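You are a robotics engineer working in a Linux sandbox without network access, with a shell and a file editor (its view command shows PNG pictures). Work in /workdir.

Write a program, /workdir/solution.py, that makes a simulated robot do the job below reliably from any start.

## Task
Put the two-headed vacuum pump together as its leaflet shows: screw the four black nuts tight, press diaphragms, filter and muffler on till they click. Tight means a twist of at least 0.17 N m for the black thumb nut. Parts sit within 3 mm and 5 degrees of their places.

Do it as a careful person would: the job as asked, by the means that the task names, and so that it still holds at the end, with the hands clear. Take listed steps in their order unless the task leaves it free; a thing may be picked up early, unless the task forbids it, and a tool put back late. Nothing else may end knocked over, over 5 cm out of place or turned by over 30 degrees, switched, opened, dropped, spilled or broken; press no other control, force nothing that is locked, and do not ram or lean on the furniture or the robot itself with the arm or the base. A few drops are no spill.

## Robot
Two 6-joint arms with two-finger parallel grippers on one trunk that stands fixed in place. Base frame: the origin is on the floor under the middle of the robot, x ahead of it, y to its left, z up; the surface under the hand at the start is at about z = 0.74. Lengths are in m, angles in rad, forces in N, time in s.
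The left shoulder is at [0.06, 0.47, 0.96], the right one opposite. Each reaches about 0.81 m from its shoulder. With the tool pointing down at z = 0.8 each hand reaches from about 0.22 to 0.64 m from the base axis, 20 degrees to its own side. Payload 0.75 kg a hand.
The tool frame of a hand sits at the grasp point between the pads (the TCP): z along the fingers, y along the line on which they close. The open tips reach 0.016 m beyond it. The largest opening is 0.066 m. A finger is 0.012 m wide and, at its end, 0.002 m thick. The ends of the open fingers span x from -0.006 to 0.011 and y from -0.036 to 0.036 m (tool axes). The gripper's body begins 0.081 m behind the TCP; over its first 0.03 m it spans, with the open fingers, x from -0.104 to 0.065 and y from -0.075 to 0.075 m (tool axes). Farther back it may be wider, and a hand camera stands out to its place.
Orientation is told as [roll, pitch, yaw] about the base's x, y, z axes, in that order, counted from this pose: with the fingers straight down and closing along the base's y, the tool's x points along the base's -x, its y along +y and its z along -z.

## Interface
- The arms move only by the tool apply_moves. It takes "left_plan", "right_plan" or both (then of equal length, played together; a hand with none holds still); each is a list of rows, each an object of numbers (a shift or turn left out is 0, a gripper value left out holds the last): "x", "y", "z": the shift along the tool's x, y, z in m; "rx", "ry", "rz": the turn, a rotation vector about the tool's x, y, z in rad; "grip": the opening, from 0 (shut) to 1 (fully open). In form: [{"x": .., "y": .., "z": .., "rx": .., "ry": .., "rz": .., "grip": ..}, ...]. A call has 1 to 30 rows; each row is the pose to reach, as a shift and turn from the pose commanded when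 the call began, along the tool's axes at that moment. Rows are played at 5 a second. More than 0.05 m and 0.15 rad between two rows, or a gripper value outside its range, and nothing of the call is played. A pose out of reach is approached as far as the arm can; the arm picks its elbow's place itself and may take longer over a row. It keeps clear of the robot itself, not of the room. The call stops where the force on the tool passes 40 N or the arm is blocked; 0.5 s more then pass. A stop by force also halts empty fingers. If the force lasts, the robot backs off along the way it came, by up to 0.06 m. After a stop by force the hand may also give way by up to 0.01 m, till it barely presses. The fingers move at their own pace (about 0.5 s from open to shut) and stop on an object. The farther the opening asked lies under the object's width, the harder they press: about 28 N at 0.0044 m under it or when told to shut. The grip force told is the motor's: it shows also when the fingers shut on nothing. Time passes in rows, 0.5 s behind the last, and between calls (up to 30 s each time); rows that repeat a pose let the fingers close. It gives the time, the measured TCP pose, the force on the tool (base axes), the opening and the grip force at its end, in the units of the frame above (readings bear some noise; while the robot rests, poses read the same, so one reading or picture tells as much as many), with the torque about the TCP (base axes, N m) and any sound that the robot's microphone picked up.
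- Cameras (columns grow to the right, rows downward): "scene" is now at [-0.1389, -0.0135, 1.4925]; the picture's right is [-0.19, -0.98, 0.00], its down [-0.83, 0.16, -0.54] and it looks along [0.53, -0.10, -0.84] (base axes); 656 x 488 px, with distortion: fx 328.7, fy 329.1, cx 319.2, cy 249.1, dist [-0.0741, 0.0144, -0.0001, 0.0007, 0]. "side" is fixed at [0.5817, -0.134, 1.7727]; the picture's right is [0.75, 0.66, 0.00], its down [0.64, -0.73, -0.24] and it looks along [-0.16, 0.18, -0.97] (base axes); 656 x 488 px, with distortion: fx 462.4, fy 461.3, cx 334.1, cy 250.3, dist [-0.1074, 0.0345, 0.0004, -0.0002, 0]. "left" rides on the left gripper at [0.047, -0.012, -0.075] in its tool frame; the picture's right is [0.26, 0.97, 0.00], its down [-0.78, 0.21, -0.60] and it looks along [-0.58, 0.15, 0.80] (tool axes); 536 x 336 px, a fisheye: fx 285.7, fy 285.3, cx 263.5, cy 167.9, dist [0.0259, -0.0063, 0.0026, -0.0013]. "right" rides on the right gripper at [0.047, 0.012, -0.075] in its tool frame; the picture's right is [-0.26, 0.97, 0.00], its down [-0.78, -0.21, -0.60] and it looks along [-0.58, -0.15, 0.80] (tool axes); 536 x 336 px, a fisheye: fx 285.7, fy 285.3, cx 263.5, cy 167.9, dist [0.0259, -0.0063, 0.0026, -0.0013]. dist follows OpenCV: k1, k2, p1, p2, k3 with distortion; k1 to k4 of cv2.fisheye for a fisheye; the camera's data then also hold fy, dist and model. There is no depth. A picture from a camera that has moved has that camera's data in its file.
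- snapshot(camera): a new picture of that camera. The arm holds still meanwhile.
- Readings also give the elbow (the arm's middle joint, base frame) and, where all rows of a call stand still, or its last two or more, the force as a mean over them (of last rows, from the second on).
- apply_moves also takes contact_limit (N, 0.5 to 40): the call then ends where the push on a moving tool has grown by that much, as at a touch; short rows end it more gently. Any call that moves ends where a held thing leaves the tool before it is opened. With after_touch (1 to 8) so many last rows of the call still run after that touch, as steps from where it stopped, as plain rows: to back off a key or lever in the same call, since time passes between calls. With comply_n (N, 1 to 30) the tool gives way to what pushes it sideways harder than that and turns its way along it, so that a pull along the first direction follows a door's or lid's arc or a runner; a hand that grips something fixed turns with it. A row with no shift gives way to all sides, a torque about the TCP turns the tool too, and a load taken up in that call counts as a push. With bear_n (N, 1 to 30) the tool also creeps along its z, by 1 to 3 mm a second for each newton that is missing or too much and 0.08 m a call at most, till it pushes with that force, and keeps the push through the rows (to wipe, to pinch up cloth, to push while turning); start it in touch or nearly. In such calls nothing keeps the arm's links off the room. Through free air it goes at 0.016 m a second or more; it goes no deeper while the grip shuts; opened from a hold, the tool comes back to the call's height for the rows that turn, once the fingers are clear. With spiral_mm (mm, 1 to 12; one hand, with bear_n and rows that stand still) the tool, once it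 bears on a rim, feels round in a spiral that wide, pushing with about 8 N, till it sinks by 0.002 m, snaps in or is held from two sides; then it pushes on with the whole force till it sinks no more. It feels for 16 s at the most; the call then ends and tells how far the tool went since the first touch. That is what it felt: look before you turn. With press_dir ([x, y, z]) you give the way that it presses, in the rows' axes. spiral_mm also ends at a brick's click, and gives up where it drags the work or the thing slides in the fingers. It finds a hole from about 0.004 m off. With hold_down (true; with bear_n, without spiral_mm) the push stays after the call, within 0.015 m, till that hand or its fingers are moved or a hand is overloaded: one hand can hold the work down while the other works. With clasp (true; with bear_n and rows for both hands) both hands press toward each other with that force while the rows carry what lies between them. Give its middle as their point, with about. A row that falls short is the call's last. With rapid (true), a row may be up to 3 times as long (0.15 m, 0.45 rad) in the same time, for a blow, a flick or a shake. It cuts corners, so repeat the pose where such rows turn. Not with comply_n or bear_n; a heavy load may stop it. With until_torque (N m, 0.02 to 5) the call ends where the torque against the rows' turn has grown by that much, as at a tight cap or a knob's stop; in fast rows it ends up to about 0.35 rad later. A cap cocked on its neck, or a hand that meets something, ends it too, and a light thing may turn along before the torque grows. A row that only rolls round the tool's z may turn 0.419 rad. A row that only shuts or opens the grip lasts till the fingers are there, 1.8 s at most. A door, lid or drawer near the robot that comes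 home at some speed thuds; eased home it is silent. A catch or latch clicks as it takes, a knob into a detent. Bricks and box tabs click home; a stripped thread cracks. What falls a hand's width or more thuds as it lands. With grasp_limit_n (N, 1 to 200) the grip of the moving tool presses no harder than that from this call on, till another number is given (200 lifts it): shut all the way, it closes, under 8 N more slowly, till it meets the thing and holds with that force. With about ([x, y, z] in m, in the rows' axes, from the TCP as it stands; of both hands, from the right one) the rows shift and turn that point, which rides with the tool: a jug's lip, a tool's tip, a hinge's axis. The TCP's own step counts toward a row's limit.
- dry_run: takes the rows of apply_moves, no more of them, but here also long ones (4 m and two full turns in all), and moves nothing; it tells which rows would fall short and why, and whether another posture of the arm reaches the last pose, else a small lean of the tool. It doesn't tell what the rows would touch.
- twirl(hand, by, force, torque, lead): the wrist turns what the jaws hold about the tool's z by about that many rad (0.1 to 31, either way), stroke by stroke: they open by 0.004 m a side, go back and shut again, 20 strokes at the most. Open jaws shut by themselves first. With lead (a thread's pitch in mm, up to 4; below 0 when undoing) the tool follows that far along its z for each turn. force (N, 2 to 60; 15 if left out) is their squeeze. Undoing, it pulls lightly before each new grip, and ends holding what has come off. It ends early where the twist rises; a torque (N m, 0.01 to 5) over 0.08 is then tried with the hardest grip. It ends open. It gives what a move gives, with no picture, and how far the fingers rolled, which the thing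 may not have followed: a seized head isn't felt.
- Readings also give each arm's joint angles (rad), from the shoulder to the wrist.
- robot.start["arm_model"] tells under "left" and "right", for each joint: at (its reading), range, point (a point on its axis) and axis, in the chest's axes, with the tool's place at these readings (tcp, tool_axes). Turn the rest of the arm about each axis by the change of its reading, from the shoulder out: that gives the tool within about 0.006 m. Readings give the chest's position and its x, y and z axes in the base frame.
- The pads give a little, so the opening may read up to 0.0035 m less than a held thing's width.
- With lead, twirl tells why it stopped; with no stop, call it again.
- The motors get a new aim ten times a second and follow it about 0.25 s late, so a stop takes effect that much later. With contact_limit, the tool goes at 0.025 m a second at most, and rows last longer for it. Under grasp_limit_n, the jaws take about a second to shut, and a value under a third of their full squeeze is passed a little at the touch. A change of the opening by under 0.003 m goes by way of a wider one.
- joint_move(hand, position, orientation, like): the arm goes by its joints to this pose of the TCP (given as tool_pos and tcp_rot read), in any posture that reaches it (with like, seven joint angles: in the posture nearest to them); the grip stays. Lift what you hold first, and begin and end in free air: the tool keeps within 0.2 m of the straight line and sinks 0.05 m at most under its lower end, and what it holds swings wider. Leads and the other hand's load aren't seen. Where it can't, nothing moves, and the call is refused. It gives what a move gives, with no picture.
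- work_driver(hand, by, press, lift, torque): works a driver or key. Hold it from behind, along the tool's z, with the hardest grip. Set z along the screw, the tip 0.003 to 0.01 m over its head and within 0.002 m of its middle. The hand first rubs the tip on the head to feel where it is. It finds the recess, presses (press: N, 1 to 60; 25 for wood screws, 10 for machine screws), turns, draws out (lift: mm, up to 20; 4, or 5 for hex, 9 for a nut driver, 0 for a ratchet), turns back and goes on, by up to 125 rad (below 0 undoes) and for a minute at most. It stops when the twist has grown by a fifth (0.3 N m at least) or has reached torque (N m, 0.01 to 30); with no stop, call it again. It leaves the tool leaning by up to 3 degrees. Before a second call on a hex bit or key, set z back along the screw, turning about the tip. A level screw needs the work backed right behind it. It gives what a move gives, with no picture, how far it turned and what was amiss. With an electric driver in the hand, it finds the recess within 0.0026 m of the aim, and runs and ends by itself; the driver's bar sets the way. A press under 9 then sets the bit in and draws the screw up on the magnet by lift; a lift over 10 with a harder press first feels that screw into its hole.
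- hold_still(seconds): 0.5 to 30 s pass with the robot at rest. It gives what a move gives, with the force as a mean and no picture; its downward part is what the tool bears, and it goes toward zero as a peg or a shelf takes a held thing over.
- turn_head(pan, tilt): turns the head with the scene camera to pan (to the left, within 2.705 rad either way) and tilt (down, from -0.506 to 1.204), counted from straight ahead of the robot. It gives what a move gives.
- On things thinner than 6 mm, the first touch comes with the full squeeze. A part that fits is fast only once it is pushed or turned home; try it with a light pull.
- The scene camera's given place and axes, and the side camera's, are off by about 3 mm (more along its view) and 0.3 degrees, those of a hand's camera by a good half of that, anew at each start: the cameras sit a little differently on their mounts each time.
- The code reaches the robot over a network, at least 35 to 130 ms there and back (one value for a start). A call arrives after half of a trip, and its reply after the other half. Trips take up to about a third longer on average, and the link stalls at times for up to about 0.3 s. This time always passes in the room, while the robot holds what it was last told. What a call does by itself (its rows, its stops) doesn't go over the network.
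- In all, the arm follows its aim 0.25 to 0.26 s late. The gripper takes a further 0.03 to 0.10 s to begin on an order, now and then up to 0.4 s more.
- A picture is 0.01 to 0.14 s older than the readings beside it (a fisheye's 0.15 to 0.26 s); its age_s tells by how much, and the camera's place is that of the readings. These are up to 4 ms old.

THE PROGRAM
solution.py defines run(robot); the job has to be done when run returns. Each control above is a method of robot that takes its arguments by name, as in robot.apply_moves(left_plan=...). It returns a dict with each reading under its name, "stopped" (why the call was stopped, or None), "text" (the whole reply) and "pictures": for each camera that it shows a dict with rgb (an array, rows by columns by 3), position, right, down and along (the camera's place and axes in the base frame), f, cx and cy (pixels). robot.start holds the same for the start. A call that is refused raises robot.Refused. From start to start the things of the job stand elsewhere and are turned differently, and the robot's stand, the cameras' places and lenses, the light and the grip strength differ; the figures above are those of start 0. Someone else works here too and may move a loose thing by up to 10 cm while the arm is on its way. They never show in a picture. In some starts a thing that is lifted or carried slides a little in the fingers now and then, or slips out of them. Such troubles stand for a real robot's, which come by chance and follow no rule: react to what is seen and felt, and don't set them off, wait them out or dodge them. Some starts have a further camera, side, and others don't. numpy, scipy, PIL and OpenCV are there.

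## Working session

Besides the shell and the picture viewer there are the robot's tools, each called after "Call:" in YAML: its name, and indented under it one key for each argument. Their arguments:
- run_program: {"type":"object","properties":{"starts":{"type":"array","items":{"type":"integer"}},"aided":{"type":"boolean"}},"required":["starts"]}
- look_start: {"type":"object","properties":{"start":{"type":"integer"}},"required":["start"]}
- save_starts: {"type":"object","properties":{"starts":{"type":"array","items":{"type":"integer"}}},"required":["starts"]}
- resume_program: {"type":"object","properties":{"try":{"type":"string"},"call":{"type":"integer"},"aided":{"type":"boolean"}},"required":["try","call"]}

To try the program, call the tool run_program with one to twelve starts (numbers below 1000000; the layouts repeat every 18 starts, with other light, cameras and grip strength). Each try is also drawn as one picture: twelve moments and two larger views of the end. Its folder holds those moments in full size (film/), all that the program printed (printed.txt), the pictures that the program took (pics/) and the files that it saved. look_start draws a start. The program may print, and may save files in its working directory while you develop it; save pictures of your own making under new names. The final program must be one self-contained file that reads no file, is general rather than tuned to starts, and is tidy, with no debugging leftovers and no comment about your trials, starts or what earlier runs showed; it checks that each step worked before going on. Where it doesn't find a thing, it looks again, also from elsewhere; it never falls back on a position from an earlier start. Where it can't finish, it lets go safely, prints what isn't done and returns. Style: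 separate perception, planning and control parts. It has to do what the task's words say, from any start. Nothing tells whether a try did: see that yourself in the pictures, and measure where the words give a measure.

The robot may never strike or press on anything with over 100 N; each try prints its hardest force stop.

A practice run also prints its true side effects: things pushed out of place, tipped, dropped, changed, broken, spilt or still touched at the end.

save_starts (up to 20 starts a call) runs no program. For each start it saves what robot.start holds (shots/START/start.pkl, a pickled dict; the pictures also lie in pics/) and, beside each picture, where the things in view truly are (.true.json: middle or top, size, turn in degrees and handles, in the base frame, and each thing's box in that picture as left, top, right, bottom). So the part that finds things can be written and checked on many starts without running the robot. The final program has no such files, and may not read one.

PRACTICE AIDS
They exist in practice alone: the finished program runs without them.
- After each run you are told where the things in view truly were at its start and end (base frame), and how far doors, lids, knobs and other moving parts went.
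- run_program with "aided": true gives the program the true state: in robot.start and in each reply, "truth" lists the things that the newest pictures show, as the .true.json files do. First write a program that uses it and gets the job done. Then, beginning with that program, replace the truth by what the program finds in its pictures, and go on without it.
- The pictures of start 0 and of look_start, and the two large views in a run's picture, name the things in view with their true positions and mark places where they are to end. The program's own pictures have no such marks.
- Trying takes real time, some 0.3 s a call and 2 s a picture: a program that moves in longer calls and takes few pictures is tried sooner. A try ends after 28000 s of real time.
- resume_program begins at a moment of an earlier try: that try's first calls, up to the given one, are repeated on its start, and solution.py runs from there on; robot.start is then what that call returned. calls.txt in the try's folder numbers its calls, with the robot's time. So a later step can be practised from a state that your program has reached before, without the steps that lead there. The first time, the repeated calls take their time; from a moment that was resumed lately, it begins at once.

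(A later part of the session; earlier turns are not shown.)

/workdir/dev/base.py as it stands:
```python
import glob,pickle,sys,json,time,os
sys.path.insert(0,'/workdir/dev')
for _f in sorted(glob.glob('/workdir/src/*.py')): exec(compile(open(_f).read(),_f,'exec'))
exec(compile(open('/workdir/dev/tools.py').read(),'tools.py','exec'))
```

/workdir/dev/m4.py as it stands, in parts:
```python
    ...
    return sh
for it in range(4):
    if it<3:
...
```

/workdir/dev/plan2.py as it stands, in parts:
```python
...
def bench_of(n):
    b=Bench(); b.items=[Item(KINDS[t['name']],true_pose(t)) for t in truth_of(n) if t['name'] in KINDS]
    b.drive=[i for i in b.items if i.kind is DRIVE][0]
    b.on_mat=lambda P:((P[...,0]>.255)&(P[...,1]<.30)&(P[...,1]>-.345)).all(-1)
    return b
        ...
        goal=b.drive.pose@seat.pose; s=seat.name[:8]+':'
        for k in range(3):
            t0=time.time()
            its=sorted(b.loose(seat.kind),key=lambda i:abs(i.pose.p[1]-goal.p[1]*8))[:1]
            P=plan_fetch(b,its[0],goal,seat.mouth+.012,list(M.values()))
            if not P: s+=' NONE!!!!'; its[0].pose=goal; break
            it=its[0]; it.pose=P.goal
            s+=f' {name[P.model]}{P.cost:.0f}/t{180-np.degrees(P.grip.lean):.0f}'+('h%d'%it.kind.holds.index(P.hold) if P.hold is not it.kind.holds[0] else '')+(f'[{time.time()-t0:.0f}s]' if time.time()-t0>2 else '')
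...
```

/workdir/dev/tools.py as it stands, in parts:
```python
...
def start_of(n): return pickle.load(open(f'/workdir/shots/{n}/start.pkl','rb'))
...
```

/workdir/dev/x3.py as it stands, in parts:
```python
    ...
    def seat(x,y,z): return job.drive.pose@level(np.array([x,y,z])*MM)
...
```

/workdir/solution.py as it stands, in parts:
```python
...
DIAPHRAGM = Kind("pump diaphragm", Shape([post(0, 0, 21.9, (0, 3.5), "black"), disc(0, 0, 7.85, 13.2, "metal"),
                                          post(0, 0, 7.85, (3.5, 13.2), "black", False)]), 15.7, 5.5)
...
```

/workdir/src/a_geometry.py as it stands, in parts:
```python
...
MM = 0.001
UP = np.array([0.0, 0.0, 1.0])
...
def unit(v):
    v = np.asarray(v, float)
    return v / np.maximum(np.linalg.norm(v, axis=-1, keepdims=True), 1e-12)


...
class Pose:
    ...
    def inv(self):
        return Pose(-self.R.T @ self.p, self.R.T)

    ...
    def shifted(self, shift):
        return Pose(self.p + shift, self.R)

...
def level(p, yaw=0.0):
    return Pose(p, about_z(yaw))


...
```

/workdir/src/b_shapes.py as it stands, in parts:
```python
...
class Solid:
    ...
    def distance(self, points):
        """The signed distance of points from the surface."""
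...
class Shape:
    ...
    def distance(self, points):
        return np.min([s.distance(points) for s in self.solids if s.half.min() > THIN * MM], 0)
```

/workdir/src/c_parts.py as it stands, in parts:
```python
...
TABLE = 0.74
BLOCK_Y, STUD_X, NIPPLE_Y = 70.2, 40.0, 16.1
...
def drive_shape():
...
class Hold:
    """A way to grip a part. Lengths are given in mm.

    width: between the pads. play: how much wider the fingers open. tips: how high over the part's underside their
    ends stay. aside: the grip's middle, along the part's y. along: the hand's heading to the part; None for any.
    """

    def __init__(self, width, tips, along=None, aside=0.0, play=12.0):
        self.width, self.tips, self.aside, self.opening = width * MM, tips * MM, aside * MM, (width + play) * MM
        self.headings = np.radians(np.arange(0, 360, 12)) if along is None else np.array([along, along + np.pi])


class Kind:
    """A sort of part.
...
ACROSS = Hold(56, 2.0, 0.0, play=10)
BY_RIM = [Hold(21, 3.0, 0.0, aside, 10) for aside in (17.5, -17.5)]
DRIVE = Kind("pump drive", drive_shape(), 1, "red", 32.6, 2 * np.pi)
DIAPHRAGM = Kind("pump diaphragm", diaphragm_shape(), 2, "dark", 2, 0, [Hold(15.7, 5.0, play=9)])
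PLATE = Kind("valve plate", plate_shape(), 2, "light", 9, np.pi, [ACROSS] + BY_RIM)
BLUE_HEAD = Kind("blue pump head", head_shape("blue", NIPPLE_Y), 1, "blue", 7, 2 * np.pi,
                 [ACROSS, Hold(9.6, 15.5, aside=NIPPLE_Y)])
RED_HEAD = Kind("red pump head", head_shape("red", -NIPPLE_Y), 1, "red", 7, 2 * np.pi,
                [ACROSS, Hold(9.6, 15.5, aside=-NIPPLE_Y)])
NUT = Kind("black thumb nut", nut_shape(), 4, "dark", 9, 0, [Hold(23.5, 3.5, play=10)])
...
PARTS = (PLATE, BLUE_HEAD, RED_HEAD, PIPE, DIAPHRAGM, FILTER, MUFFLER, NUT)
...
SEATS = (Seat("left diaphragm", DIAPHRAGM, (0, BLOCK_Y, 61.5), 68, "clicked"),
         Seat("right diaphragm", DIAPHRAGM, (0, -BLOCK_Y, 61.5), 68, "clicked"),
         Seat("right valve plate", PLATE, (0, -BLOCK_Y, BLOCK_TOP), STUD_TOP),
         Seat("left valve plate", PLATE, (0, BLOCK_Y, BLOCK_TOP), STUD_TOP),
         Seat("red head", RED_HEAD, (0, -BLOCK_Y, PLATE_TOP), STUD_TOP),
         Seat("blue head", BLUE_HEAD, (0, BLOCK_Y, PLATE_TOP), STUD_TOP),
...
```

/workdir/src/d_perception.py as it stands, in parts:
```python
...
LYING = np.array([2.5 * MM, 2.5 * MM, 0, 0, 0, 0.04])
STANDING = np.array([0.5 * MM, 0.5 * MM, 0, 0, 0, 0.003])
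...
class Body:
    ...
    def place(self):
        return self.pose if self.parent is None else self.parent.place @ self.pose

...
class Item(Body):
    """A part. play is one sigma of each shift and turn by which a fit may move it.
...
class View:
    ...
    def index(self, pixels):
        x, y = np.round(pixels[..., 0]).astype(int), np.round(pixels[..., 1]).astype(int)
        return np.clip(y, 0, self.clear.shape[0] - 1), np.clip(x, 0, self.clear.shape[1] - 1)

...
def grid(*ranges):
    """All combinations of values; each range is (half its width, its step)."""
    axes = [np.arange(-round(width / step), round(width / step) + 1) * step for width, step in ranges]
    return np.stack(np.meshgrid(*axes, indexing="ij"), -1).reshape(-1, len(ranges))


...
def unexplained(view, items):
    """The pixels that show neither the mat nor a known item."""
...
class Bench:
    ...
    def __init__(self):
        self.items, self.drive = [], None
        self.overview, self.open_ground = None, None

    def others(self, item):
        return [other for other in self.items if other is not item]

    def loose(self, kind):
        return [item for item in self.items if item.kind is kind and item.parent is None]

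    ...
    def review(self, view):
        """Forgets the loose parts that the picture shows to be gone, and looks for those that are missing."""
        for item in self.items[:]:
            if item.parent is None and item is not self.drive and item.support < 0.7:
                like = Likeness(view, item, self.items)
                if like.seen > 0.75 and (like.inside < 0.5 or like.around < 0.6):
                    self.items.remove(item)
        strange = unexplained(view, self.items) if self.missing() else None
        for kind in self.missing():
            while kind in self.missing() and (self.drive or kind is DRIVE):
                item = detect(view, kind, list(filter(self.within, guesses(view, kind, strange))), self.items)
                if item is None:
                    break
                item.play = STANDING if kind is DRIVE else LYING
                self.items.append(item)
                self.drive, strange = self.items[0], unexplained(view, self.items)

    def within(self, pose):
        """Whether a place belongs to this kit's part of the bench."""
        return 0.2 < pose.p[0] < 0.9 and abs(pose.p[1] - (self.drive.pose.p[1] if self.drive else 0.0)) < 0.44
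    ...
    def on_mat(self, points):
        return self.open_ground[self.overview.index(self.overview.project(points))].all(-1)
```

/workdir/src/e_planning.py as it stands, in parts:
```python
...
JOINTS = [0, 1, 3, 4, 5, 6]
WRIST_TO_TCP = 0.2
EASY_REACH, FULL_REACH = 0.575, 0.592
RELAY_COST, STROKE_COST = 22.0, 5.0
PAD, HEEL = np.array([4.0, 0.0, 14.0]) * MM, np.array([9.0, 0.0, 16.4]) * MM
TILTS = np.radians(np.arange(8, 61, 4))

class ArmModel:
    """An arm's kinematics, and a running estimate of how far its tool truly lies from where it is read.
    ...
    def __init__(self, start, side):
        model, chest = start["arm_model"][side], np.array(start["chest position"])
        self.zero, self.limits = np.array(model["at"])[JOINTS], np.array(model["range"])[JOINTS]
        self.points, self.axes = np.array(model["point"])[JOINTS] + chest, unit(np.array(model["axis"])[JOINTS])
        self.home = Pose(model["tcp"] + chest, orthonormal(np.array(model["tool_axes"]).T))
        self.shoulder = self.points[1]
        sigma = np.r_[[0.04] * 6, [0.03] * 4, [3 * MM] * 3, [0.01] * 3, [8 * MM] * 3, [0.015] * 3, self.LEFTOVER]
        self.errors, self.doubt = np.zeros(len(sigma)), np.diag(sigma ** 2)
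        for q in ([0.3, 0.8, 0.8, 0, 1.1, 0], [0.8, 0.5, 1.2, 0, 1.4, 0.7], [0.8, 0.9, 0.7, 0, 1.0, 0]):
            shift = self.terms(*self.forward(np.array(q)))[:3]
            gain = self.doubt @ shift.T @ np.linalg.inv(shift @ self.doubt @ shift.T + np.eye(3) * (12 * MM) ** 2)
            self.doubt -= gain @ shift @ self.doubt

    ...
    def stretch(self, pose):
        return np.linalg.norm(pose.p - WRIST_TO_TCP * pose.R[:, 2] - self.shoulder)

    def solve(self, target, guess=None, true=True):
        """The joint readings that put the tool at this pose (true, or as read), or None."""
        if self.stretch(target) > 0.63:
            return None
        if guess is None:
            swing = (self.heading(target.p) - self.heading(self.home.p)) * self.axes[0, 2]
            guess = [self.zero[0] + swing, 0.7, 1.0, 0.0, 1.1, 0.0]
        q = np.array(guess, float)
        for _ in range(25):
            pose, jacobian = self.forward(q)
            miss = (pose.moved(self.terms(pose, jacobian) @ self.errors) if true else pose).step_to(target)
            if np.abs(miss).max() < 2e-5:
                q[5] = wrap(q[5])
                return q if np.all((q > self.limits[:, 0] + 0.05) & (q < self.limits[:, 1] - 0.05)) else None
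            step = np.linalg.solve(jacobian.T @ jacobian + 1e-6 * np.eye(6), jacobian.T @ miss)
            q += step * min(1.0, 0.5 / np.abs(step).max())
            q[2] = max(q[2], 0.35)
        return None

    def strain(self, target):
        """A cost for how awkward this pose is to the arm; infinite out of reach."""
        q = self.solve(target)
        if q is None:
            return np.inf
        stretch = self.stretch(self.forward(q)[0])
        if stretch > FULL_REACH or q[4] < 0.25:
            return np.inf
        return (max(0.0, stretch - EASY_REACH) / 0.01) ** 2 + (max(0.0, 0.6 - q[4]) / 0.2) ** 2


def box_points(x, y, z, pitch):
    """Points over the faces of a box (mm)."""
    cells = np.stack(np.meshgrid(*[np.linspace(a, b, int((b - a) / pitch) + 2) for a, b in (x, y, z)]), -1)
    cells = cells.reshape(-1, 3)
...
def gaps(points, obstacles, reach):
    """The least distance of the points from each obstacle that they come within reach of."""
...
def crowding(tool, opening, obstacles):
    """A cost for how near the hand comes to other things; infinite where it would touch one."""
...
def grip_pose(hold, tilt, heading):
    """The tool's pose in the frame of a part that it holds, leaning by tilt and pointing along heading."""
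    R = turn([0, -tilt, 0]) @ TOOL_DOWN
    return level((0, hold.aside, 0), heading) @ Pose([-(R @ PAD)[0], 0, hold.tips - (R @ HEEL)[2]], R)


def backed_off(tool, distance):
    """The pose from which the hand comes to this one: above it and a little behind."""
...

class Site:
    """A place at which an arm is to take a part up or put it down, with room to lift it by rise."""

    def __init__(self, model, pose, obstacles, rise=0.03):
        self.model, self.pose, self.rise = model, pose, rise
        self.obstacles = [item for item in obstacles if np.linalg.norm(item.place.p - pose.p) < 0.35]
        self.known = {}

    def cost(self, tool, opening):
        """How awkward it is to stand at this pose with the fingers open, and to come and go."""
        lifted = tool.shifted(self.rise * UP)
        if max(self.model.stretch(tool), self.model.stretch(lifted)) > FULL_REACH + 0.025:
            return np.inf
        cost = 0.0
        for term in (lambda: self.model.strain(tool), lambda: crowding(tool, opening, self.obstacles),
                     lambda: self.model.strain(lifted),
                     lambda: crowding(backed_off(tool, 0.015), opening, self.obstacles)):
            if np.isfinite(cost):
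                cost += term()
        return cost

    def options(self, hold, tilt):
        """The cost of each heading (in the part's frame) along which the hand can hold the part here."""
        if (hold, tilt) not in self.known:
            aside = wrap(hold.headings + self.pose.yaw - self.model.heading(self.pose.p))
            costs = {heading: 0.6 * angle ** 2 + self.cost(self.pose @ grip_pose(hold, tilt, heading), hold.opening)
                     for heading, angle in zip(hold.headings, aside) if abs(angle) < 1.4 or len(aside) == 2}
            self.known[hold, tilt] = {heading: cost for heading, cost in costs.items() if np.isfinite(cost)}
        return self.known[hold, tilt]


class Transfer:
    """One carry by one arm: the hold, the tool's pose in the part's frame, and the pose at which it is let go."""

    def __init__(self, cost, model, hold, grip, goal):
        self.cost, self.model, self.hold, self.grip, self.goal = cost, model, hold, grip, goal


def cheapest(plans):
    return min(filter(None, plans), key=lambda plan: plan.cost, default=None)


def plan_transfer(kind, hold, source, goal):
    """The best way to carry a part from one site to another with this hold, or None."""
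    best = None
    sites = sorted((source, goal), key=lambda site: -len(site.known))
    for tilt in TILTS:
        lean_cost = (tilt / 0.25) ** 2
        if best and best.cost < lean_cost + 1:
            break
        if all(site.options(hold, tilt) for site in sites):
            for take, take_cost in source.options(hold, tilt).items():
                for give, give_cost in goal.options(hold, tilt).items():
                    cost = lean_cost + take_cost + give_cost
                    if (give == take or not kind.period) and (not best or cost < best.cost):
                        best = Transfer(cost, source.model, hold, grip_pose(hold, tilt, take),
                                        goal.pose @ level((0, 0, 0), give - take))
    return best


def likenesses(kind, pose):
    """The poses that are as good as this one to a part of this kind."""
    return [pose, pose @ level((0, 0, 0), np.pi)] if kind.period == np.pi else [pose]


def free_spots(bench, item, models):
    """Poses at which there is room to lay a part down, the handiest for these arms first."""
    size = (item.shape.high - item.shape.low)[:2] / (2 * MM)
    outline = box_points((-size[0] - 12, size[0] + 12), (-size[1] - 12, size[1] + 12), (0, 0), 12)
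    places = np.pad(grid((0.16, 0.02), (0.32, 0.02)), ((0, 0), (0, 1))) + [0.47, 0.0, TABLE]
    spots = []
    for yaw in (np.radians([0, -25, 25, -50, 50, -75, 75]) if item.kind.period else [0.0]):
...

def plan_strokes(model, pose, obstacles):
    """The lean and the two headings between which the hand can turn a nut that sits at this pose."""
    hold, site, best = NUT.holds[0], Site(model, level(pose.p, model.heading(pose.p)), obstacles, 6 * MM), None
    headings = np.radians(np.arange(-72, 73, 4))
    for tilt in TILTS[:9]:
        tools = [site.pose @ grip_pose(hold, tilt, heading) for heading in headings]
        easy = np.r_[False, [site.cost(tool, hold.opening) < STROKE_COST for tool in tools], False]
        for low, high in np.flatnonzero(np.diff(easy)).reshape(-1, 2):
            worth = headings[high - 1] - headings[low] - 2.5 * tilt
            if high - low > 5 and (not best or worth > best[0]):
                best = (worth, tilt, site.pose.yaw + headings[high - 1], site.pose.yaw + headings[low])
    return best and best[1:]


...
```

```bash
cd /workdir; python3 - <<'E'
s=open('src/e_planning.py').read()
i=s.index('class Transfer:'); j=s.index('def plan_strokes')
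s=s[:i]+'''class Transfer:
    """One carry of a part by one arm: the hold, the tool's pose in the part's frame, and where it is let go."""

    def __init__(self, cost, item, model, hold, grip, goal):
        self.cost, self.item, self.model, self.hold, self.grip, self.goal = cost, item, model, hold, grip, goal

    @property
    def is_relay(self):
        return self.goal.p[2] < TABLE + 0.01


def cheapest(plans):
    return min(filter(None, plans), key=lambda plan: plan.cost, default=None)


def plan_transfer(item, hold, source, goal):
    """The best way to carry a part from one site to another with this hold, or None."""
    best = None
    sites = sorted((source, goal), key=lambda site: -len(site.known))
    for tilt in TILTS:
        lean_cost = (tilt / 0.25) ** 2 + 8 * (hold is not item.kind.holds[0])
        if best and best.cost < lean_cost + 1:
            break
        if all(site.options(hold, tilt) for site in sites):
            for take, take_cost in source.options(hold, tilt).items():
                for give, give_cost in goal.options(hold, tilt).items():
                    cost = lean_cost + take_cost + give_cost
                    if (give == take or not item.kind.period) and (not best or cost < best.cost):
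                        best = Transfer(cost, item, source.model, hold, grip_pose(hold, tilt, take),
                                        goal.pose @ level((0, 0, 0), give - take))
    return best


def likenesses(kind, pose):
    """The poses that are as good as this one to a part of this kind."""
    return [pose, pose @ level((0, 0, 0), np.pi)] if kind.period == np.pi else [pose]


def free_spots(bench, item, models, shunned=None):
    """Poses at which there is room to lay a part down, away from the shunned part; the handiest for these arms first."""
    size = (item.shape.high - item.shape.low)[:2] / (2 * MM)
    outline = box_points((-size[0] - 12, size[0] + 12), (-size[1] - 12, size[1] + 12), (0, 0), 12)
    places = np.pad(grid((0.15, 0.015), (0.32, 0.02)), ((0, 0), (0, 1))) + [0.46, 0.0, TABLE]
    if shunned:
        places = places[np.linalg.norm(places - shunned.place.p, axis=1) > 0.2]
    far = sum(np.maximum(0, np.linalg.norm((places - model.shoulder)[:, :2], axis=1) - 0.55) ** 2 for model in models)
    handiness = far / 0.04 ** 2 + np.linalg.norm(places - item.place.p, axis=1) / 0.15
    spots = []
    for yaw in (np.radians([0, -25, 25, -50, 50, -75, 75]) if item.kind.period else [0.0]):
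        points = places[:, None] + level((0, 0, 0), yaw)(outline)
        room = np.min([other.shape.distance(other.place.inv(points + 5 * MM * UP)).min(1) - 0.03 * (other is bench.drive)
                       for other in bench.others(item)], 0)
        cost = handiness + np.maximum(0, 0.02 - room) / 0.005 + 2 * yaw ** 2
        spots += [(cost[i], level(places[i], yaw)) for i in np.flatnonzero((room > 0) & bench.on_mat(points))]
    return [pose for _, pose in sorted(spots, key=lambda spot: spot[0])]


class Errand:
    """The ways in which the arms can bring a loose part to a seat."""

    def __init__(self, bench, item, seat, models):
        self.bench, self.item, self.obstacles = bench, item, bench.others(item)
        self.sources = [Site(model, item.place, self.obstacles) for model in models]
        self.goals = [Site(model, pose, self.obstacles, seat.mouth + 0.012)
                      for model in models for pose in likenesses(item.kind, bench.drive.pose @ seat.pose)]

    def direct(self):
        return cheapest(plan_transfer(self.item, self.item.kind.holds[0], source, goal)
                        for source in self.sources for goal in self.goals if source.model is goal.model)

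    def relay(self, shunned=None):
        """The carry to a spot on the mat from which the part can go on; its cost counts both carries."""
        item, main, relays = self.item, self.item.kind.holds[0], []
        takers = [(source, hold) for source in self.sources for hold in item.kind.holds if source.effort(hold) < np.inf]
        goals = sorted([goal for goal in self.goals if goal.effort(main) < np.inf], key=lambda goal: goal.effort(main))
        if not takers or not goals:
            return None
        taker = min(takers, key=lambda pair: pair[0].effort(pair[1]))[0]
        for spot in free_spots(self.bench, item, {taker.model, goals[0].model}, shunned)[:80]:
            second = cheapest(plan_transfer(item, main, Site(goal.model, spot, self.obstacles), goal) for goal in goals)
            first = second and cheapest(plan_transfer(item, hold, source, Site(source.model, pose, self.obstacles))
                                        for source, hold in takers for pose in likenesses(item.kind, spot))
            if first:
                first.cost += second.cost + RELAY_COST
                relays.append(first)
            if len(relays) == 5:
                break
        return cheapest(relays)

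    def effort(self, without=None):
        """How hard the part is to take up, were that other part not there."""
        obstacles = [other for other in self.obstacles if other is not without]
        return min(Site(source.model, source.pose, obstacles).effort(hold)
                   for source in self.sources for hold in self.item.kind.holds)


def plan_fetch(bench, item, seat, models):
    """The next carry that helps a loose part to its seat: there, to a handier spot, or of a part in its way."""
    errand = Errand(bench, item, seat, models)
    plan = errand.direct()
    if not plan or plan.cost > 2 * RELAY_COST:
        plan = cheapest([plan, errand.relay()])
    if not plan or plan.cost > 6 * RELAY_COST:
        effort = errand.effort()
        near = [other for other in bench.loose() if 0 < np.linalg.norm(other.place.p - item.place.p) < 0.17]
        for eased_effort, other in sorted([(errand.effort(other), other) for other in near], key=lambda pair: pair[0]):
            if eased_effort < effort - RELAY_COST:
                plan = Errand(bench, other, nearest_seat(bench, other), models).relay(item) or plan
                break
    return plan


def nearest_seat(bench, item):
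    return min((seat for seat in SEATS if seat.kind is item.kind),
               key=lambda seat: np.linalg.norm(bench.drive.pose(seat.pose.p) - item.place.p))


'''+s[j:]
s=s.replace('''        return self.known[hold, tilt]
''','''        return self.known[hold, tilt]

    def effort(self, hold):
        """The least cost of holding the part here, the lean's included."""
        least = np.inf
        for tilt in TILTS:
            if lean_cost(tilt) < least - 1:
                least = min([least] + [lean_cost(tilt) + cost for cost in self.options(hold, tilt).values()])
        return least
''')
s=s.replace('''class Site:''','''def lean_cost(tilt):
    return (tilt / 0.25) ** 2


class Site:''')
s=s.replace('''        lean_cost = (tilt / 0.25) ** 2 + 8 * (hold is not item.kind.holds[0])
        if best and best.cost < lean_cost + 1:''','''        least = lean_cost(tilt) + 8 * (hold is not item.kind.holds[0])
        if best and best.cost < least + 1:''').replace("cost = lean_cost + take_cost + give_cost","cost = least + take_cost + give_cost")
s=s.replace("RELAY_COST, STROKE_COST = 22.0, 5.0","RELAY_COST, STROKE_COST = 6.0, 5.0")
s=s.replace("TILTS = np.radians(np.arange(8, 61, 4))","TILTS = np.radians(np.r_[8:48:4, 48:61:3])")
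open('src/e_planning.py','w').write(s)
s=open('src/c_parts.py').read()
s=s.replace('''    def __init__(self, width, tips, along=None, aside=0.0, play=12.0):''','''    def __init__(self, width, tips, along=None, aside=0.0, play=12.0, step=12):''').replace("np.arange(0, 360, 12)","np.arange(0, 360, step)").replace("Hold(15.7, 5.0, play=9)","Hold(15.7, 5.0, play=8, step=5)")
s=s.replace('''the hand's heading to the part; None for any.
''','''the hand's heading to the part; None for any,
    in steps of so many degrees.
''')
open('src/c_parts.py','w').write(s)
s=open('src/d_perception.py').read()
s=s.replace('''    def loose(self, kind):
        return [item for item in self.items if item.kind is kind and item.parent is None]''','''    def loose(self, kinds=PARTS):
        return [item for item in self.items if item.kind in kinds and item.parent is None]''')
s=s.replace('''        for item in self.items[:]:
            if item.parent is None and item is not self.drive and item.support < 0.7:''','''        for item in self.loose():
            if item.support < 0.7:''')
open('src/d_perception.py','w').write(s)
s=open('dev/plan2.py').read()
s=s.replace("b.loose(seat.kind)","b.loose([seat.kind])").replace("plan_fetch(b,its[0],goal,seat.mouth+.012,list(M.values()))","plan_fetch(b,its[0],seat,list(M.values()))").replace("it=its[0]; it.pose=P.goal","it=P.item; it.pose=P.goal; s+='' if it is its[0] else ' *'+it.kind.name").replace("range(3)","range(4)")
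open('dev/plan2.py','w').write(s)
E
cd dev; export OMP_NUM_THREADS=1 OPENBLAS_NUM_THREADS=1; (python3 plan2.py 0 1 2 3 4 5 6 7 8 > /tmp/p1 2>&1 & python3 plan2.py 9 10 11 12 13 14 15 16 17 > /tmp/p2 2>&1; wait); cat /tmp/p1 /tmp/p2 | sed -e 's/| far left.*| link/| link/'
```

```text
0 30s left dia: L9/t32 | right di: NONE!!!! | right va: R5/t16 | left val: L5/t28 | red head: L9/t8[3s]>(355,-20,0) R2/t16 | blue hea: R12/t8[3s]>(355,-20,0) L5/t28 | link pip: R15/t8[3s]>(400,-20,0) R8/t36 | inlet fi: R10/t44 | exhaust : L10/t20[3s]>(370,0,-12) R1/t12
1 26s left dia: L11/t36 | right di: R8/t28 | right va: R2/t16 | left val: L21/t8h1[3s]>(340,140,0) L6/t28 | red head: L10/t8[3s]>(325,20,0) R2/t16 | blue hea: R18/t8[3s]>(325,20,-75) L8/t24 | link pip: R15/t8[4s]>(400,-40,0) R8/t36 | inlet fi: R10/t44 | exhaust : L8/t12[3s]>(340,0,-24) R1/t12
2 23s left dia: L8/t32 | right di: R6/t24 | right va: R5/t12 | left val: L21/t8h1[4s]>(415,180,0) L6/t28 | red head: L12/t20[3s]>(340,-100,-25) R3/t16 | blue hea: R12/t8[3s]>(355,-100,-25) L5/t28 | link pip: R11/t32 | inlet fi: R10/t44 | exhaust : L11/t28[3s]>(370,0,-36) R1/t12
3 22s left dia: L11/t36 | right di: R6/t24 | right va: R3/t16 | left val: L20/t8h1[4s]>(595,180,0) L5/t28 | red head: L10/t8[3s]>(325,-40,0) R2/t16 | blue hea: R13/t8[3s]>(340,0,-25) L5/t28 | link pip: R8/t36 | inlet fi: R10/t44 | exhaust : L7/t12[3s]>(340,0,-36) R1/t12
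4 25s left dia: L8/t32 | right di: R8/t32 | right va: R18/t8h2[4s]>(400,-220,0) R3/t16 | left val: L6/t28 | red head: L10/t8[4s]>(340,-40,0) R2/t16 | blue hea: R12/t8[3s]>(355,-40,0) L5/t28 | link pip: L15/t8[3s]>(370,0,0) R8/t36 | inlet fi: R10/t44 | exhaust : L10/t24[3s]>(370,0,-60) R1/t12
5 30s left dia: L6/t24 | right di: R4/t12 | right va: R17/t8h2[3s]>(580,-260,0) R2/t16 | left val: L14/t8[4s]>(385,180,0) L6/t28 | red head: L12/t8[4s]>(310,40,75) R2/t16 | blue hea: R13/t8[4s]>(340,-80,0) L6/t28 | link pip: L17/t20[3s]>(370,0,0) R8/t36 | inlet fi: R10/t44 | exhaust : L10/t24[3s]>(370,0,-60) R1/t12
6 33s left dia: L6/t20 | right di: R7/t28 | right va: R2/t16 | left val: L5/t28 | red head: L12/t8[4s]>(310,40,75) R2/t16 | blue hea: R23/t8[3s]>(310,40,75) L16/t24[9s] | link pip: R15/t8[3s]>(400,-20,0) R8/t36 | inlet fi: R10/t44 | exhaust : L11/t24[2s]>(370,0,-24) R1/t12
7 19s left dia: L9/t32 | right di: R6/t24 | right va: R3/t16 | left val: L6/t28 | red head: L9/t8[3s]>(340,40,0) R2/t16 | blue hea: R12/t8[3s]>(340,40,0) L5/t28 | link pip: R14/t32[3s] | inlet fi: R11/t44 | exhaust : L11/t28[2s]>(370,0,12) R1/t12
8 22s left dia: L8/t32 | right di: R7/t24 | right va: R2/t16 | left val: L23/t8h1[3s]>(430,240,0) L8/t28 | red head: L12/t8[3s]>(310,0,-75) R6/t16 | blue hea: R17/t8[4s]>(325,0,-75) L7/t24 | link pip: R8/t36 | inlet fi: R10/t44 | exhaust : L10/t24[3s]>(370,0,-84) R1/t12
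9 28s left dia: L8/t32 | right di: R18/t44[9s] | right va: R2/t16 | left val: L6/t28 | red head: L10/t8[3s]>(325,-40,0) R2/t16 | blue hea: R12/t8[3s]>(340,-40,0) L5/t28 | link pip: R13/t32[3s] | inlet fi: R10/t44 | exhaust : L11/t24[2s]>(370,0,-84) R1/t12
10 23s left dia: L7/t28 | right di: NONE!!!! | right va: R2/t16 | left val: L5/t28 | red head: L12/t16[3s]>(340,-80,-25) R3/t16 | blue hea: R13/t8[3s]>(355,-100,-25) L5/t28 | link pip: L19/t57[3s] | inlet fi: R10/t40 | exhaust : L8/t8[3s]>(340,0,-36) R1/t12
11 24s left dia: L11/t40 | right di: R8/t32 | right va: R18/t8h2[3s]>(430,-240,0) R3/t16 | left val: L22/t54[4s] | red head: L9/t8[3s]>(340,40,0) R2/t16 | blue hea: R12/t8[3s]>(340,40,0) L5/t28 | link pip: R10/t36 | inlet fi: R10/t44 | exhaust : L14/t36[2s]>(370,0,-72) R1/t12[2s]
12 23s left dia: L6/t24 | right di: R7/t28 | right va: R2/t16 | left val: L6/t28 | red head: L10/t8[3s]>(340,60,0) R2/t16 | blue hea: R13/t8[4s]>(340,60,25) L6/t28 | link pip: R16/t8[3s]>(400,-40,0) R8/t36 | inlet fi: R10/t44 | exhaust : L9/t20[3s]>(370,0,-24) R1/t12
13 41s left dia: L7/t28 | right di: NONE!!!! | right va: R2/t16 | left val: L21/t8h1[4s]>(430,180,0) L6/t28 | red head: L12/t8[4s]>(385,80,75) R3/t20 | blue hea: R22/t8[4s]>(310,-120,-75) L13/t24[9s] | link pip: R21/t8[3s]>(400,-20,0) R8/t36 | inlet fi: R10/t44 | exhaust : L11/t28[3s]>(370,0,-12) R1/t12
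14 24s left dia: L10/t36 | right di: R9/t32 | right va: R2/t16 | left val: L21/t8h1[3s]>(340,120,0) L6/t28 | red head: L10/t8[3s]>(340,80,25) R2/t16 | blue hea: R12/t8[3s]>(340,-40,0) L5/t28 | link pip: R15/t8[3s]>(400,-40,0) R8/t36 | inlet fi: R10/t44 | exhaust : L12/t28[2s]>(370,0,0) R1/t12
15 21s left dia: L9/t32 | right di: R7/t28 | right va: R4/t12 | left val: L5/t28 | red head: L10/t8[3s]>(340,-20,0) R2/t16 | blue hea: R12/t8[3s]>(340,-40,0) L5/t28 | link pip: R15/t8[4s]>(400,-20,0) R8/t36 | inlet fi: R10/t44 | exhaust : L10/t24[3s]>(370,0,-84) R1/t12
16 33s left dia: L15/t48[10s] | right di: R7/t24 | right va: R18/t8h2[4s]>(415,-240,0) R3/t16 | left val: L5/t28 | red head: L9/t8[3s]>(340,20,0) R2/t16 | blue hea: R12/t8[3s]>(340,20,0) L5/t28 | link pip: L19/t57[3s] | inlet fi: R10/t44 | exhaust : L7/t8[3s]>(340,0,-36) R1/t12
17 31s left dia: L15/t44[8s] | right di: R7/t24 | right va: R14/t12[4s] | left val: L7/t28 | red head: L9/t8[3s]>(355,20,0) R2/t16 | blue hea: R12/t8[3s]>(355,20,0) L5/t28 | link pip: R15/t8[3s]>(400,-20,0) R8/t36 | inlet fi: R10/t44 | exhaust : L11/t28[2s]>(370,0,12) R1/t12
```

```bash
cd /workdir/dev; cat > plan4.py <<'E'
from plan2 import *
for n in (0,10,13):
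    st=start_of(n); b=bench_of(n)
    it=min(b.loose([DIAPHRAGM]),key=lambda i:abs(i.pose.p[1]+.025)); M=ArmModel(st,'right'); H=DIAPHRAGM.holds[0]; ob=[b.drive]
    for t in (48,51,54,57):
      for a in (65,70,75,80):
        tool=level(it.pose.p,np.radians(a))@grip_pose(H,np.radians(t),0)
        q=M.solve(tool)
        if M.stretch(tool)<.594: print(n,t,a,round(M.stretch(tool),3),q,'%.1f %.1f %.1f %.1f up %.1f'%(M.strain(tool),crowding(tool,H.opening,ob),M.strain(tool.shifted(.03*UP)),crowding(backed_off(tool,.015),H.opening,ob),crowding(tool.shifted(.015*UP),H.opening,ob)))
print(M.limits)
E
python3 plan4.py
```

```text
0 48 65 0.588 None inf 1.5 inf 0.0 up 0.0
0 51 65 0.584 None inf 1.5 0.3 0.0 up 0.0
0 51 70 0.594 None inf 0.0 inf 0.0 up 0.0
0 54 65 0.58 None inf 1.7 0.0 0.0 up 0.0
0 54 70 0.59 None inf 0.0 inf 0.0 up 0.0
0 57 65 0.576 None inf 2.8 0.0 0.0 up 0.0
0 57 70 0.587 None inf 1.7 inf 0.0 up 0.0
10 48 65 0.574 [ 0.42  1.16  0.84  0.92  0.66 -1.34] 0.0 inf 0.0 0.7 up 2.0
10 48 70 0.584 None inf 0.8 0.4 0.0 up 0.0
10 51 65 0.57 [ 0.41  1.16  0.89  1.05  0.63 -1.47] 0.0 inf 0.0 0.7 up 2.2
10 51 70 0.58 None inf 0.8 0.0 0.0 up 0.0
10 51 75 0.591 None inf 0.0 inf 0.0 up 0.0
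10 54 65 0.566 [ 0.4   1.16  0.93  1.19  0.62 -1.6 ] 0.0 inf 0.0 0.6 up 2.2
10 54 70 0.576 None inf 0.6 0.0 0.0 up 0.0
10 54 75 0.588 None inf 0.0 inf 0.0 up 0.0
10 57 65 0.562 [ 0.39  1.16  0.96  1.32  0.62 -1.73] 0.0 inf 0.0 0.6 up 2.1
10 57 70 0.573 None inf 2.1 0.0 0.0 up 0.0
10 57 75 0.585 None inf 1.7 inf 0.0 up 0.0
13 48 65 0.558 [ 0.42  1.09  0.99  1.01  0.61 -1.45] 0.0 inf 0.0 inf up inf
13 48 70 0.568 [ 0.4   1.13  0.91  0.98  0.71 -1.47] 0.0 inf 0.0 inf up inf
13 48 75 0.578 None inf inf 0.0 1.3 up 2.3
13 48 80 0.589 None inf 2.9 inf 0.0 up 0.2
13 51 65 0.554 [ 0.41  1.09  1.03  1.15  0.6  -1.58] 0.0 inf 0.0 inf up inf
13 51 70 0.564 [ 0.39  1.13  0.95  1.09  0.7  -1.58] 0.0 inf 0.0 inf up inf
13 51 75 0.575 None inf inf 0.0 1.2 up 2.1
13 51 80 0.586 None inf 2.4 inf 0.0 up 0.1
13 54 65 0.55 [ 0.4   1.09  1.06  1.28  0.6  -1.72] 0.0 inf 0.0 inf up inf
13 54 70 0.56 [ 0.38  1.13  0.98  1.21  0.7  -1.69] 0.0 inf 0.0 inf up inf
13 54 75 0.572 None inf inf 0.0 0.8 up 1.4
13 54 80 0.584 None inf 1.1 inf 0.0 up 0.1
13 57 65 0.546 [ 0.39  1.1   1.09  1.42  0.61 -1.85] 0.0 inf 0.0 inf up inf
13 57 70 0.557 [ 0.37  1.14  1.    1.32  0.71 -1.8 ] 0.0 inf 0.0 3.7 up inf
13 57 75 0.569 None inf 5.2 0.0 0.6 up 1.3
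13 57 80 0.582 None inf 2.3 inf 0.0 up 0.1
[[-3.05  3.05]
 [-1.82  1.22]
 [ 0.03  3.11]
 [-3.05  3.05]
 [-1.83  2.2 ]
 [-3.05  3.05]]
```

```bash
cd /workdir; python3 - <<'E'
s=open('src/e_planning.py').read()
s=s.replace("return q if np.all((q > self.limits[:, 0] + 0.05) & (q < self.limits[:, 1] - 0.05)) else None","return q if np.all((q > self.limits[:, 0]) & (q < self.limits[:, 1])) else None")
s=s.replace('''        self.zero, self.limits = np.array(model["at"])[JOINTS], np.array(model["range"])[JOINTS]
''','''        self.zero, self.limits = np.array(model["at"])[JOINTS], np.array(model["range"])[JOINTS] + [0.05, -0.05]
        self.limits[1, 1] += SAG_ROOM
''')
s=s.replace("EASY_REACH, FULL_REACH = 0.575, 0.592\n","EASY_REACH, FULL_REACH = 0.575, 0.592\nSAG_ROOM = 0.07\n")
s=s.replace('''        if stretch > FULL_REACH or q[4] < 0.25:
            return np.inf
        return (max(0.0, stretch - EASY_REACH) / 0.01) ** 2 + (max(0.0, 0.6 - q[4]) / 0.2) ** 2
''','''        excess = np.array([(stretch - EASY_REACH) / 0.01, (0.6 - q[4]) / 0.2, (q[1] - self.limits[1, 1] + 0.08) / 0.035])
        return np.inf if excess.max() > 1.75 else np.sum(np.maximum(excess, 0) ** 2)
''').replace("EASY_REACH, FULL_REACH = 0.575, 0.592","EASY_REACH = 0.575").replace("FULL_REACH + 0.025","EASY_REACH + 0.04")
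open('src/e_planning.py','w').write(s)
E
cd dev; python3 plan4.py | grep -v "inf.*inf.*inf"
```

```text
0 48 65 0.588 None inf 1.5 1.4 0.0 up 0.0
0 51 65 0.584 [ 0.4   1.23  0.74  0.97  0.68 -1.36] inf 1.5 0.3 0.0 up 0.0
0 51 70 0.594 None inf 0.0 inf 0.0 up 0.0
0 54 65 0.58 [ 0.4   1.22  0.78  1.09  0.66 -1.49] inf 1.7 0.0 0.0 up 0.0
0 54 70 0.59 None inf 0.0 3.6 0.0 up 0.0
0 57 65 0.576 [ 0.39  1.22  0.82  1.22  0.65 -1.61] 3.0 2.8 0.0 0.0 up 0.0
0 57 70 0.587 None inf 1.7 2.5 0.0 up 0.0
10 48 65 0.574 [ 0.42  1.16  0.84  0.92  0.66 -1.34] 0.0 inf 0.0 0.7 up 2.0
10 48 70 0.584 [ 0.4   1.22  0.74  0.9   0.77 -1.36] 3.1 0.8 0.4 0.0 up 0.0
10 51 65 0.57 [ 0.41  1.16  0.89  1.05  0.63 -1.47] 0.0 inf 0.0 0.7 up 2.2
10 51 70 0.58 [ 0.39  1.21  0.79  1.01  0.74 -1.47] 1.9 0.8 0.0 0.0 up 0.0
10 51 75 0.591 None inf 0.0 3.0 0.0 up 0.0
10 54 65 0.566 [ 0.4   1.16  0.93  1.19  0.62 -1.6 ] 0.0 inf 0.0 0.6 up 2.2
10 54 70 0.576 [ 0.38  1.2   0.82  1.12  0.73 -1.58] 1.5 0.6 0.0 0.0 up 0.0
10 54 75 0.588 None inf 0.0 1.9 0.0 up 0.0
10 57 65 0.562 [ 0.39  1.16  0.96  1.32  0.62 -1.73] 0.0 inf 0.0 0.6 up 2.1
10 57 70 0.573 [ 0.37  1.21  0.85  1.23  0.73 -1.69] 1.6 2.1 0.0 0.0 up 0.0
10 57 75 0.585 None inf 1.7 1.3 0.0 up 0.0
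13 48 75 0.578 [ 0.39  1.18  0.8   0.94  0.82 -1.48] 0.5 inf 0.0 1.3 up 2.3
13 48 80 0.589 None inf 2.9 1.8 0.0 up 0.2
13 51 75 0.575 [ 0.37  1.18  0.84  1.04  0.81 -1.57] 0.3 inf 0.0 1.2 up 2.1
13 51 80 0.586 None inf 2.4 0.9 0.0 up 0.1
13 54 75 0.572 [ 0.36  1.18  0.87  1.14  0.81 -1.67] 0.4 inf 0.0 0.8 up 1.4
13 54 80 0.584 None inf 1.1 0.5 0.0 up 0.1
13 57 70 0.557 [ 0.37  1.14  1.    1.32  0.71 -1.8 ] 0.0 inf 0.0 3.7 up inf
13 57 75 0.569 [ 0.36  1.19  0.89  1.23  0.81 -1.76] 0.6 5.2 0.0 0.6 up 1.3
13 57 80 0.582 None inf 2.3 0.4 0.0 up 0.1
[[-3.    3.  ]
 [-1.77  1.24]
 [ 0.08  3.06]
 [-3.    3.  ]
 [-1.78  2.15]
 [-3.    3.  ]]
```

```bash
cd /workdir; python3 - <<'E'
s=open('src/c_parts.py').read()
s=s.replace('''    ends stay. aside: the grip's middle, along the part's y. along: the hand's heading to the part; None for any,
    in steps of so many degrees.''','''    ends stay. at: the grip's middle, in the part's x and y. along: the hand's heading to the part; None for any,
    in steps of so many degrees.''')
s=s.replace("along=None, aside=0.0, play","along=None, at=(0, 0), play").replace("self.width, self.tips, self.aside, self.opening = width * MM, tips * MM, aside * MM, (width + play) * MM","self.width, self.tips, self.at, self.opening = width * MM, tips * MM, np.r_[at, 0] * MM, (width + play) * MM")
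s=s.replace("[Hold(21, 3.0, 0.0, aside, 10) for aside in (17.5, -17.5)]","[Hold(21, 3.0, 0.0, (0, y), 10) for y in (17.5, -17.5)]")
s=s.replace("aside=NIPPLE_Y","at=(0, NIPPLE_Y)").replace("aside=-NIPPLE_Y","at=(0, -NIPPLE_Y)")
s=s.replace('''DRIVE = Kind("pump drive", drive_shape(), 1, "red", 32.6, 2 * np.pi)''','''BY_BLOCK = [Hold(56, 53.0, 0.0, (-36, y), 10) for y in (BLOCK_Y, -BLOCK_Y)]
DRIVE = Kind("pump drive", drive_shape(), 1, "red", 32.6, 2 * np.pi, BY_BLOCK)''')
open('src/c_parts.py','w').write(s)
s=open('src/e_planning.py').read()
s=s.replace("level((0, hold.aside, 0), heading)","level(hold.at, heading)")
s=s.replace("SAG_ROOM = 0.07\n","").replace('''        self.limits[1, 1] += SAG_ROOM
''','').replace(' + [0.05, -0.05]\n','\n')
s=s.replace("(q[1] - self.limits[1, 1] + 0.08) / 0.035])","(q[1] - self.limits[1, 1] + 0.08) / 0.03])")
i=s.index('    def effort(self, without=None):'); j=s.index('def plan_strokes')
s=s[:i]+'''    def effort(self, obstacles):
        """How hard the part would be to take up among these obstacles."""
        return min(Site(source.model, source.pose, obstacles).effort(hold)
                   for source in self.sources for hold in self.item.kind.holds)

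    def drive_shift(self):
        """Where the drive would leave the most room beside the part, without touching another."""
        drive, place = self.bench.drive, self.item.place.p
        shoulder = min((source.model.shoulder for source in self.sources), key=lambda p: np.linalg.norm(p - place))
        lane = place + np.linspace(0, 0.06, 7)[:, None] * unit((shoulder - place) * [1, 1, 0]) + 0.02 * UP
        foot = box_points(*zip(drive.shape.low[:2] / MM, drive.shape.high[:2] / MM), (3, 3), 8)
        poses = [self.bench.origin.shifted([*shift, 0]) for shift in grid((0.04, 0.01), (0.04, 0.01))
                 if np.hypot(*shift) < 0.04 and shift[0] <= 0]
        poses = [pose for pose in poses if min(gaps(pose(foot), self.bench.loose(), 0.01) + [1]) > 4 * MM]
        return max(poses, key=lambda pose: drive.shape.distance(pose.inv(lane)).mean(), default=drive.pose)

    def clearing(self):
        """The carry of a neighbour, or the shift of the drive, that makes the part easier to take up; or None."""
        bench, models, drive = self.bench, [source.model for source in self.sources], self.bench.drive
        shifted = Item(DRIVE, self.drive_shift())
        gains = {other: self.effort([each for each in self.obstacles if each is not other]) for other in bench.loose()
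                 if 0 < np.linalg.norm(other.place.p - self.item.place.p) < 0.17}
        gains[drive] = self.effort([each for each in self.obstacles if drive not in each.lineage] + [shifted])
        other = min(gains, key=gains.get)
        if gains[other] >= self.effort(self.obstacles) - RELAY_COST:
            return None
        if other is not drive:
            return Errand(bench, other, nearest_seat(bench, other), models).relay(self.item)
        return cheapest(plan_transfer(drive, hold, Site(model, drive.pose, bench.loose()),
                                      Site(model, shifted.pose, bench.loose())) for model in models for hold in BY_BLOCK)


def nearest_seat(bench, item):
    return min((seat for seat in SEATS if seat.kind is item.kind),
               key=lambda seat: np.linalg.norm(bench.drive.pose(seat.pose.p) - item.place.p))


def plan_fetch(bench, item, seat, models):
    """The next carry that helps a loose part to its seat: there, to a handier spot, or of something in its way."""
    errand = Errand(bench, item, seat, models)
    plan = errand.direct()
    if not plan or plan.cost > 2 * RELAY_COST:
        plan = cheapest([plan, errand.relay()])
    if not plan or (plan.cost > 4 * RELAY_COST and errand.effort(errand.obstacles) > 3 * RELAY_COST):
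        plan = errand.clearing() or plan
    return plan


'''+s[j:]
open('src/e_planning.py','w').write(s)
s=open('src/d_perception.py').read()
s=s.replace('''        self.items, self.drive = [], None
        self.overview''','''        self.items, self.drive, self.origin = [], None, None
        self.overview''').replace('''                item.play = STANDING if kind is DRIVE else LYING
                self.items.append(item)
                self.drive, strange = self.items[0], unexplained(view, self.items)
''','''                item.play = STANDING if kind is DRIVE else LYING
                if kind is DRIVE:
                    self.drive, self.origin = item, item.pose
                self.items.append(item)
                strange = unexplained(view, self.items)
''')
open('src/d_perception.py','w').write(s)
s=open('dev/plan2.py').read()
s=s.replace("    b.on_mat","    b.origin=b.drive.pose\n    b.on_mat")
open('dev/plan2.py','w').write(s)
E
cd dev; export OMP_NUM_THREADS=1 OPENBLAS_NUM_THREADS=1; (python3 plan2.py 0 9 17 > /tmp/p1 2>&1 & python3 plan2.py 10 13 16 > /tmp/p2 2>&1; wait); cat /tmp/p1 /tmp/p2 | sed -e 's/| far left.*| link/| link/'
```

```text
0 39s left dia: L9/t32 | right di: *pump drive L2/t16[4s]>(510,-5,0) R15/t44[12s] | right va: R2/t12 | left val: L3/t16 | red head: L9/t8[3s]>(340,-20,0) R2/t12 | blue hea: R9/t8[3s]>(340,-20,0) L2/t16 | link pip: *pump drive L5/t24>(540,-55,0) R5/t28 | inlet fi: R7/t36 | exhaust : L9/t20>(370,0,-12) R0/t8
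9 28s left dia: L8/t32 | right di: R18/t40[10s] | right va: R2/t16 | left val: L6/t28 | red head: L10/t8[3s]>(325,-40,0) R2/t16 | blue hea: R12/t8[3s]>(340,-40,0) L5/t28 | link pip: R13/t32[3s] | inlet fi: R10/t44 | exhaust : L11/t24[2s]>(370,0,-84) R1/t12
17 33s left dia: L14/t40[10s] | right di: R7/t24 | right va: R15/t12[4s] | left val: L7/t28 | red head: L9/t8[3s]>(355,20,0) R2/t16 | blue hea: R12/t8[3s]>(355,20,0) L5/t28 | link pip: R15/t8[3s]>(400,-20,0) R8/t36 | inlet fi: R10/t44 | exhaust : L11/t28[2s]>(370,0,12) R1/t12
10 29s left dia: L7/t28 | right di: R22/t54[9s] | right va: R2/t16 | left val: L5/t28 | red head: L12/t16[3s]>(340,-80,-25) R3/t16 | blue hea: R13/t8[3s]>(355,-100,-25) L5/t28 | link pip: L19/t57[3s] | inlet fi: R10/t40 | exhaust : L8/t8[3s]>(340,0,-36) R1/t12
13 32s left dia: L7/t28 | right di: *pump drive L2/t16[5s]>(530,-5,0) R10/t36 | right va: R3/t16 | left val: L19/t8h1[3s]>(430,200,0) L4/t20 | red head: L12/t8[4s]>(385,80,75) R3/t20 | blue hea: R15/t8[4s]>(310,-120,-75) L5/t20 | link pip: L17/t16[3s]>(370,0,0) R9/t40 | inlet fi: R11/t44 | exhaust : L11/t28[3s]>(370,0,-12) R1/t12
16 34s left dia: L16/t48[11s] | right di: R7/t24 | right va: R18/t8h2[3s]>(415,-240,0) R3/t16 | left val: L5/t28 | red head: L9/t8[3s]>(340,20,0) R2/t16 | blue hea: R12/t8[3s]>(340,20,0) L5/t28 | link pip: L19/t57[3s] | inlet fi: R10/t44 | exhaust : L7/t8[3s]>(340,0,-36) R1/t12
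```

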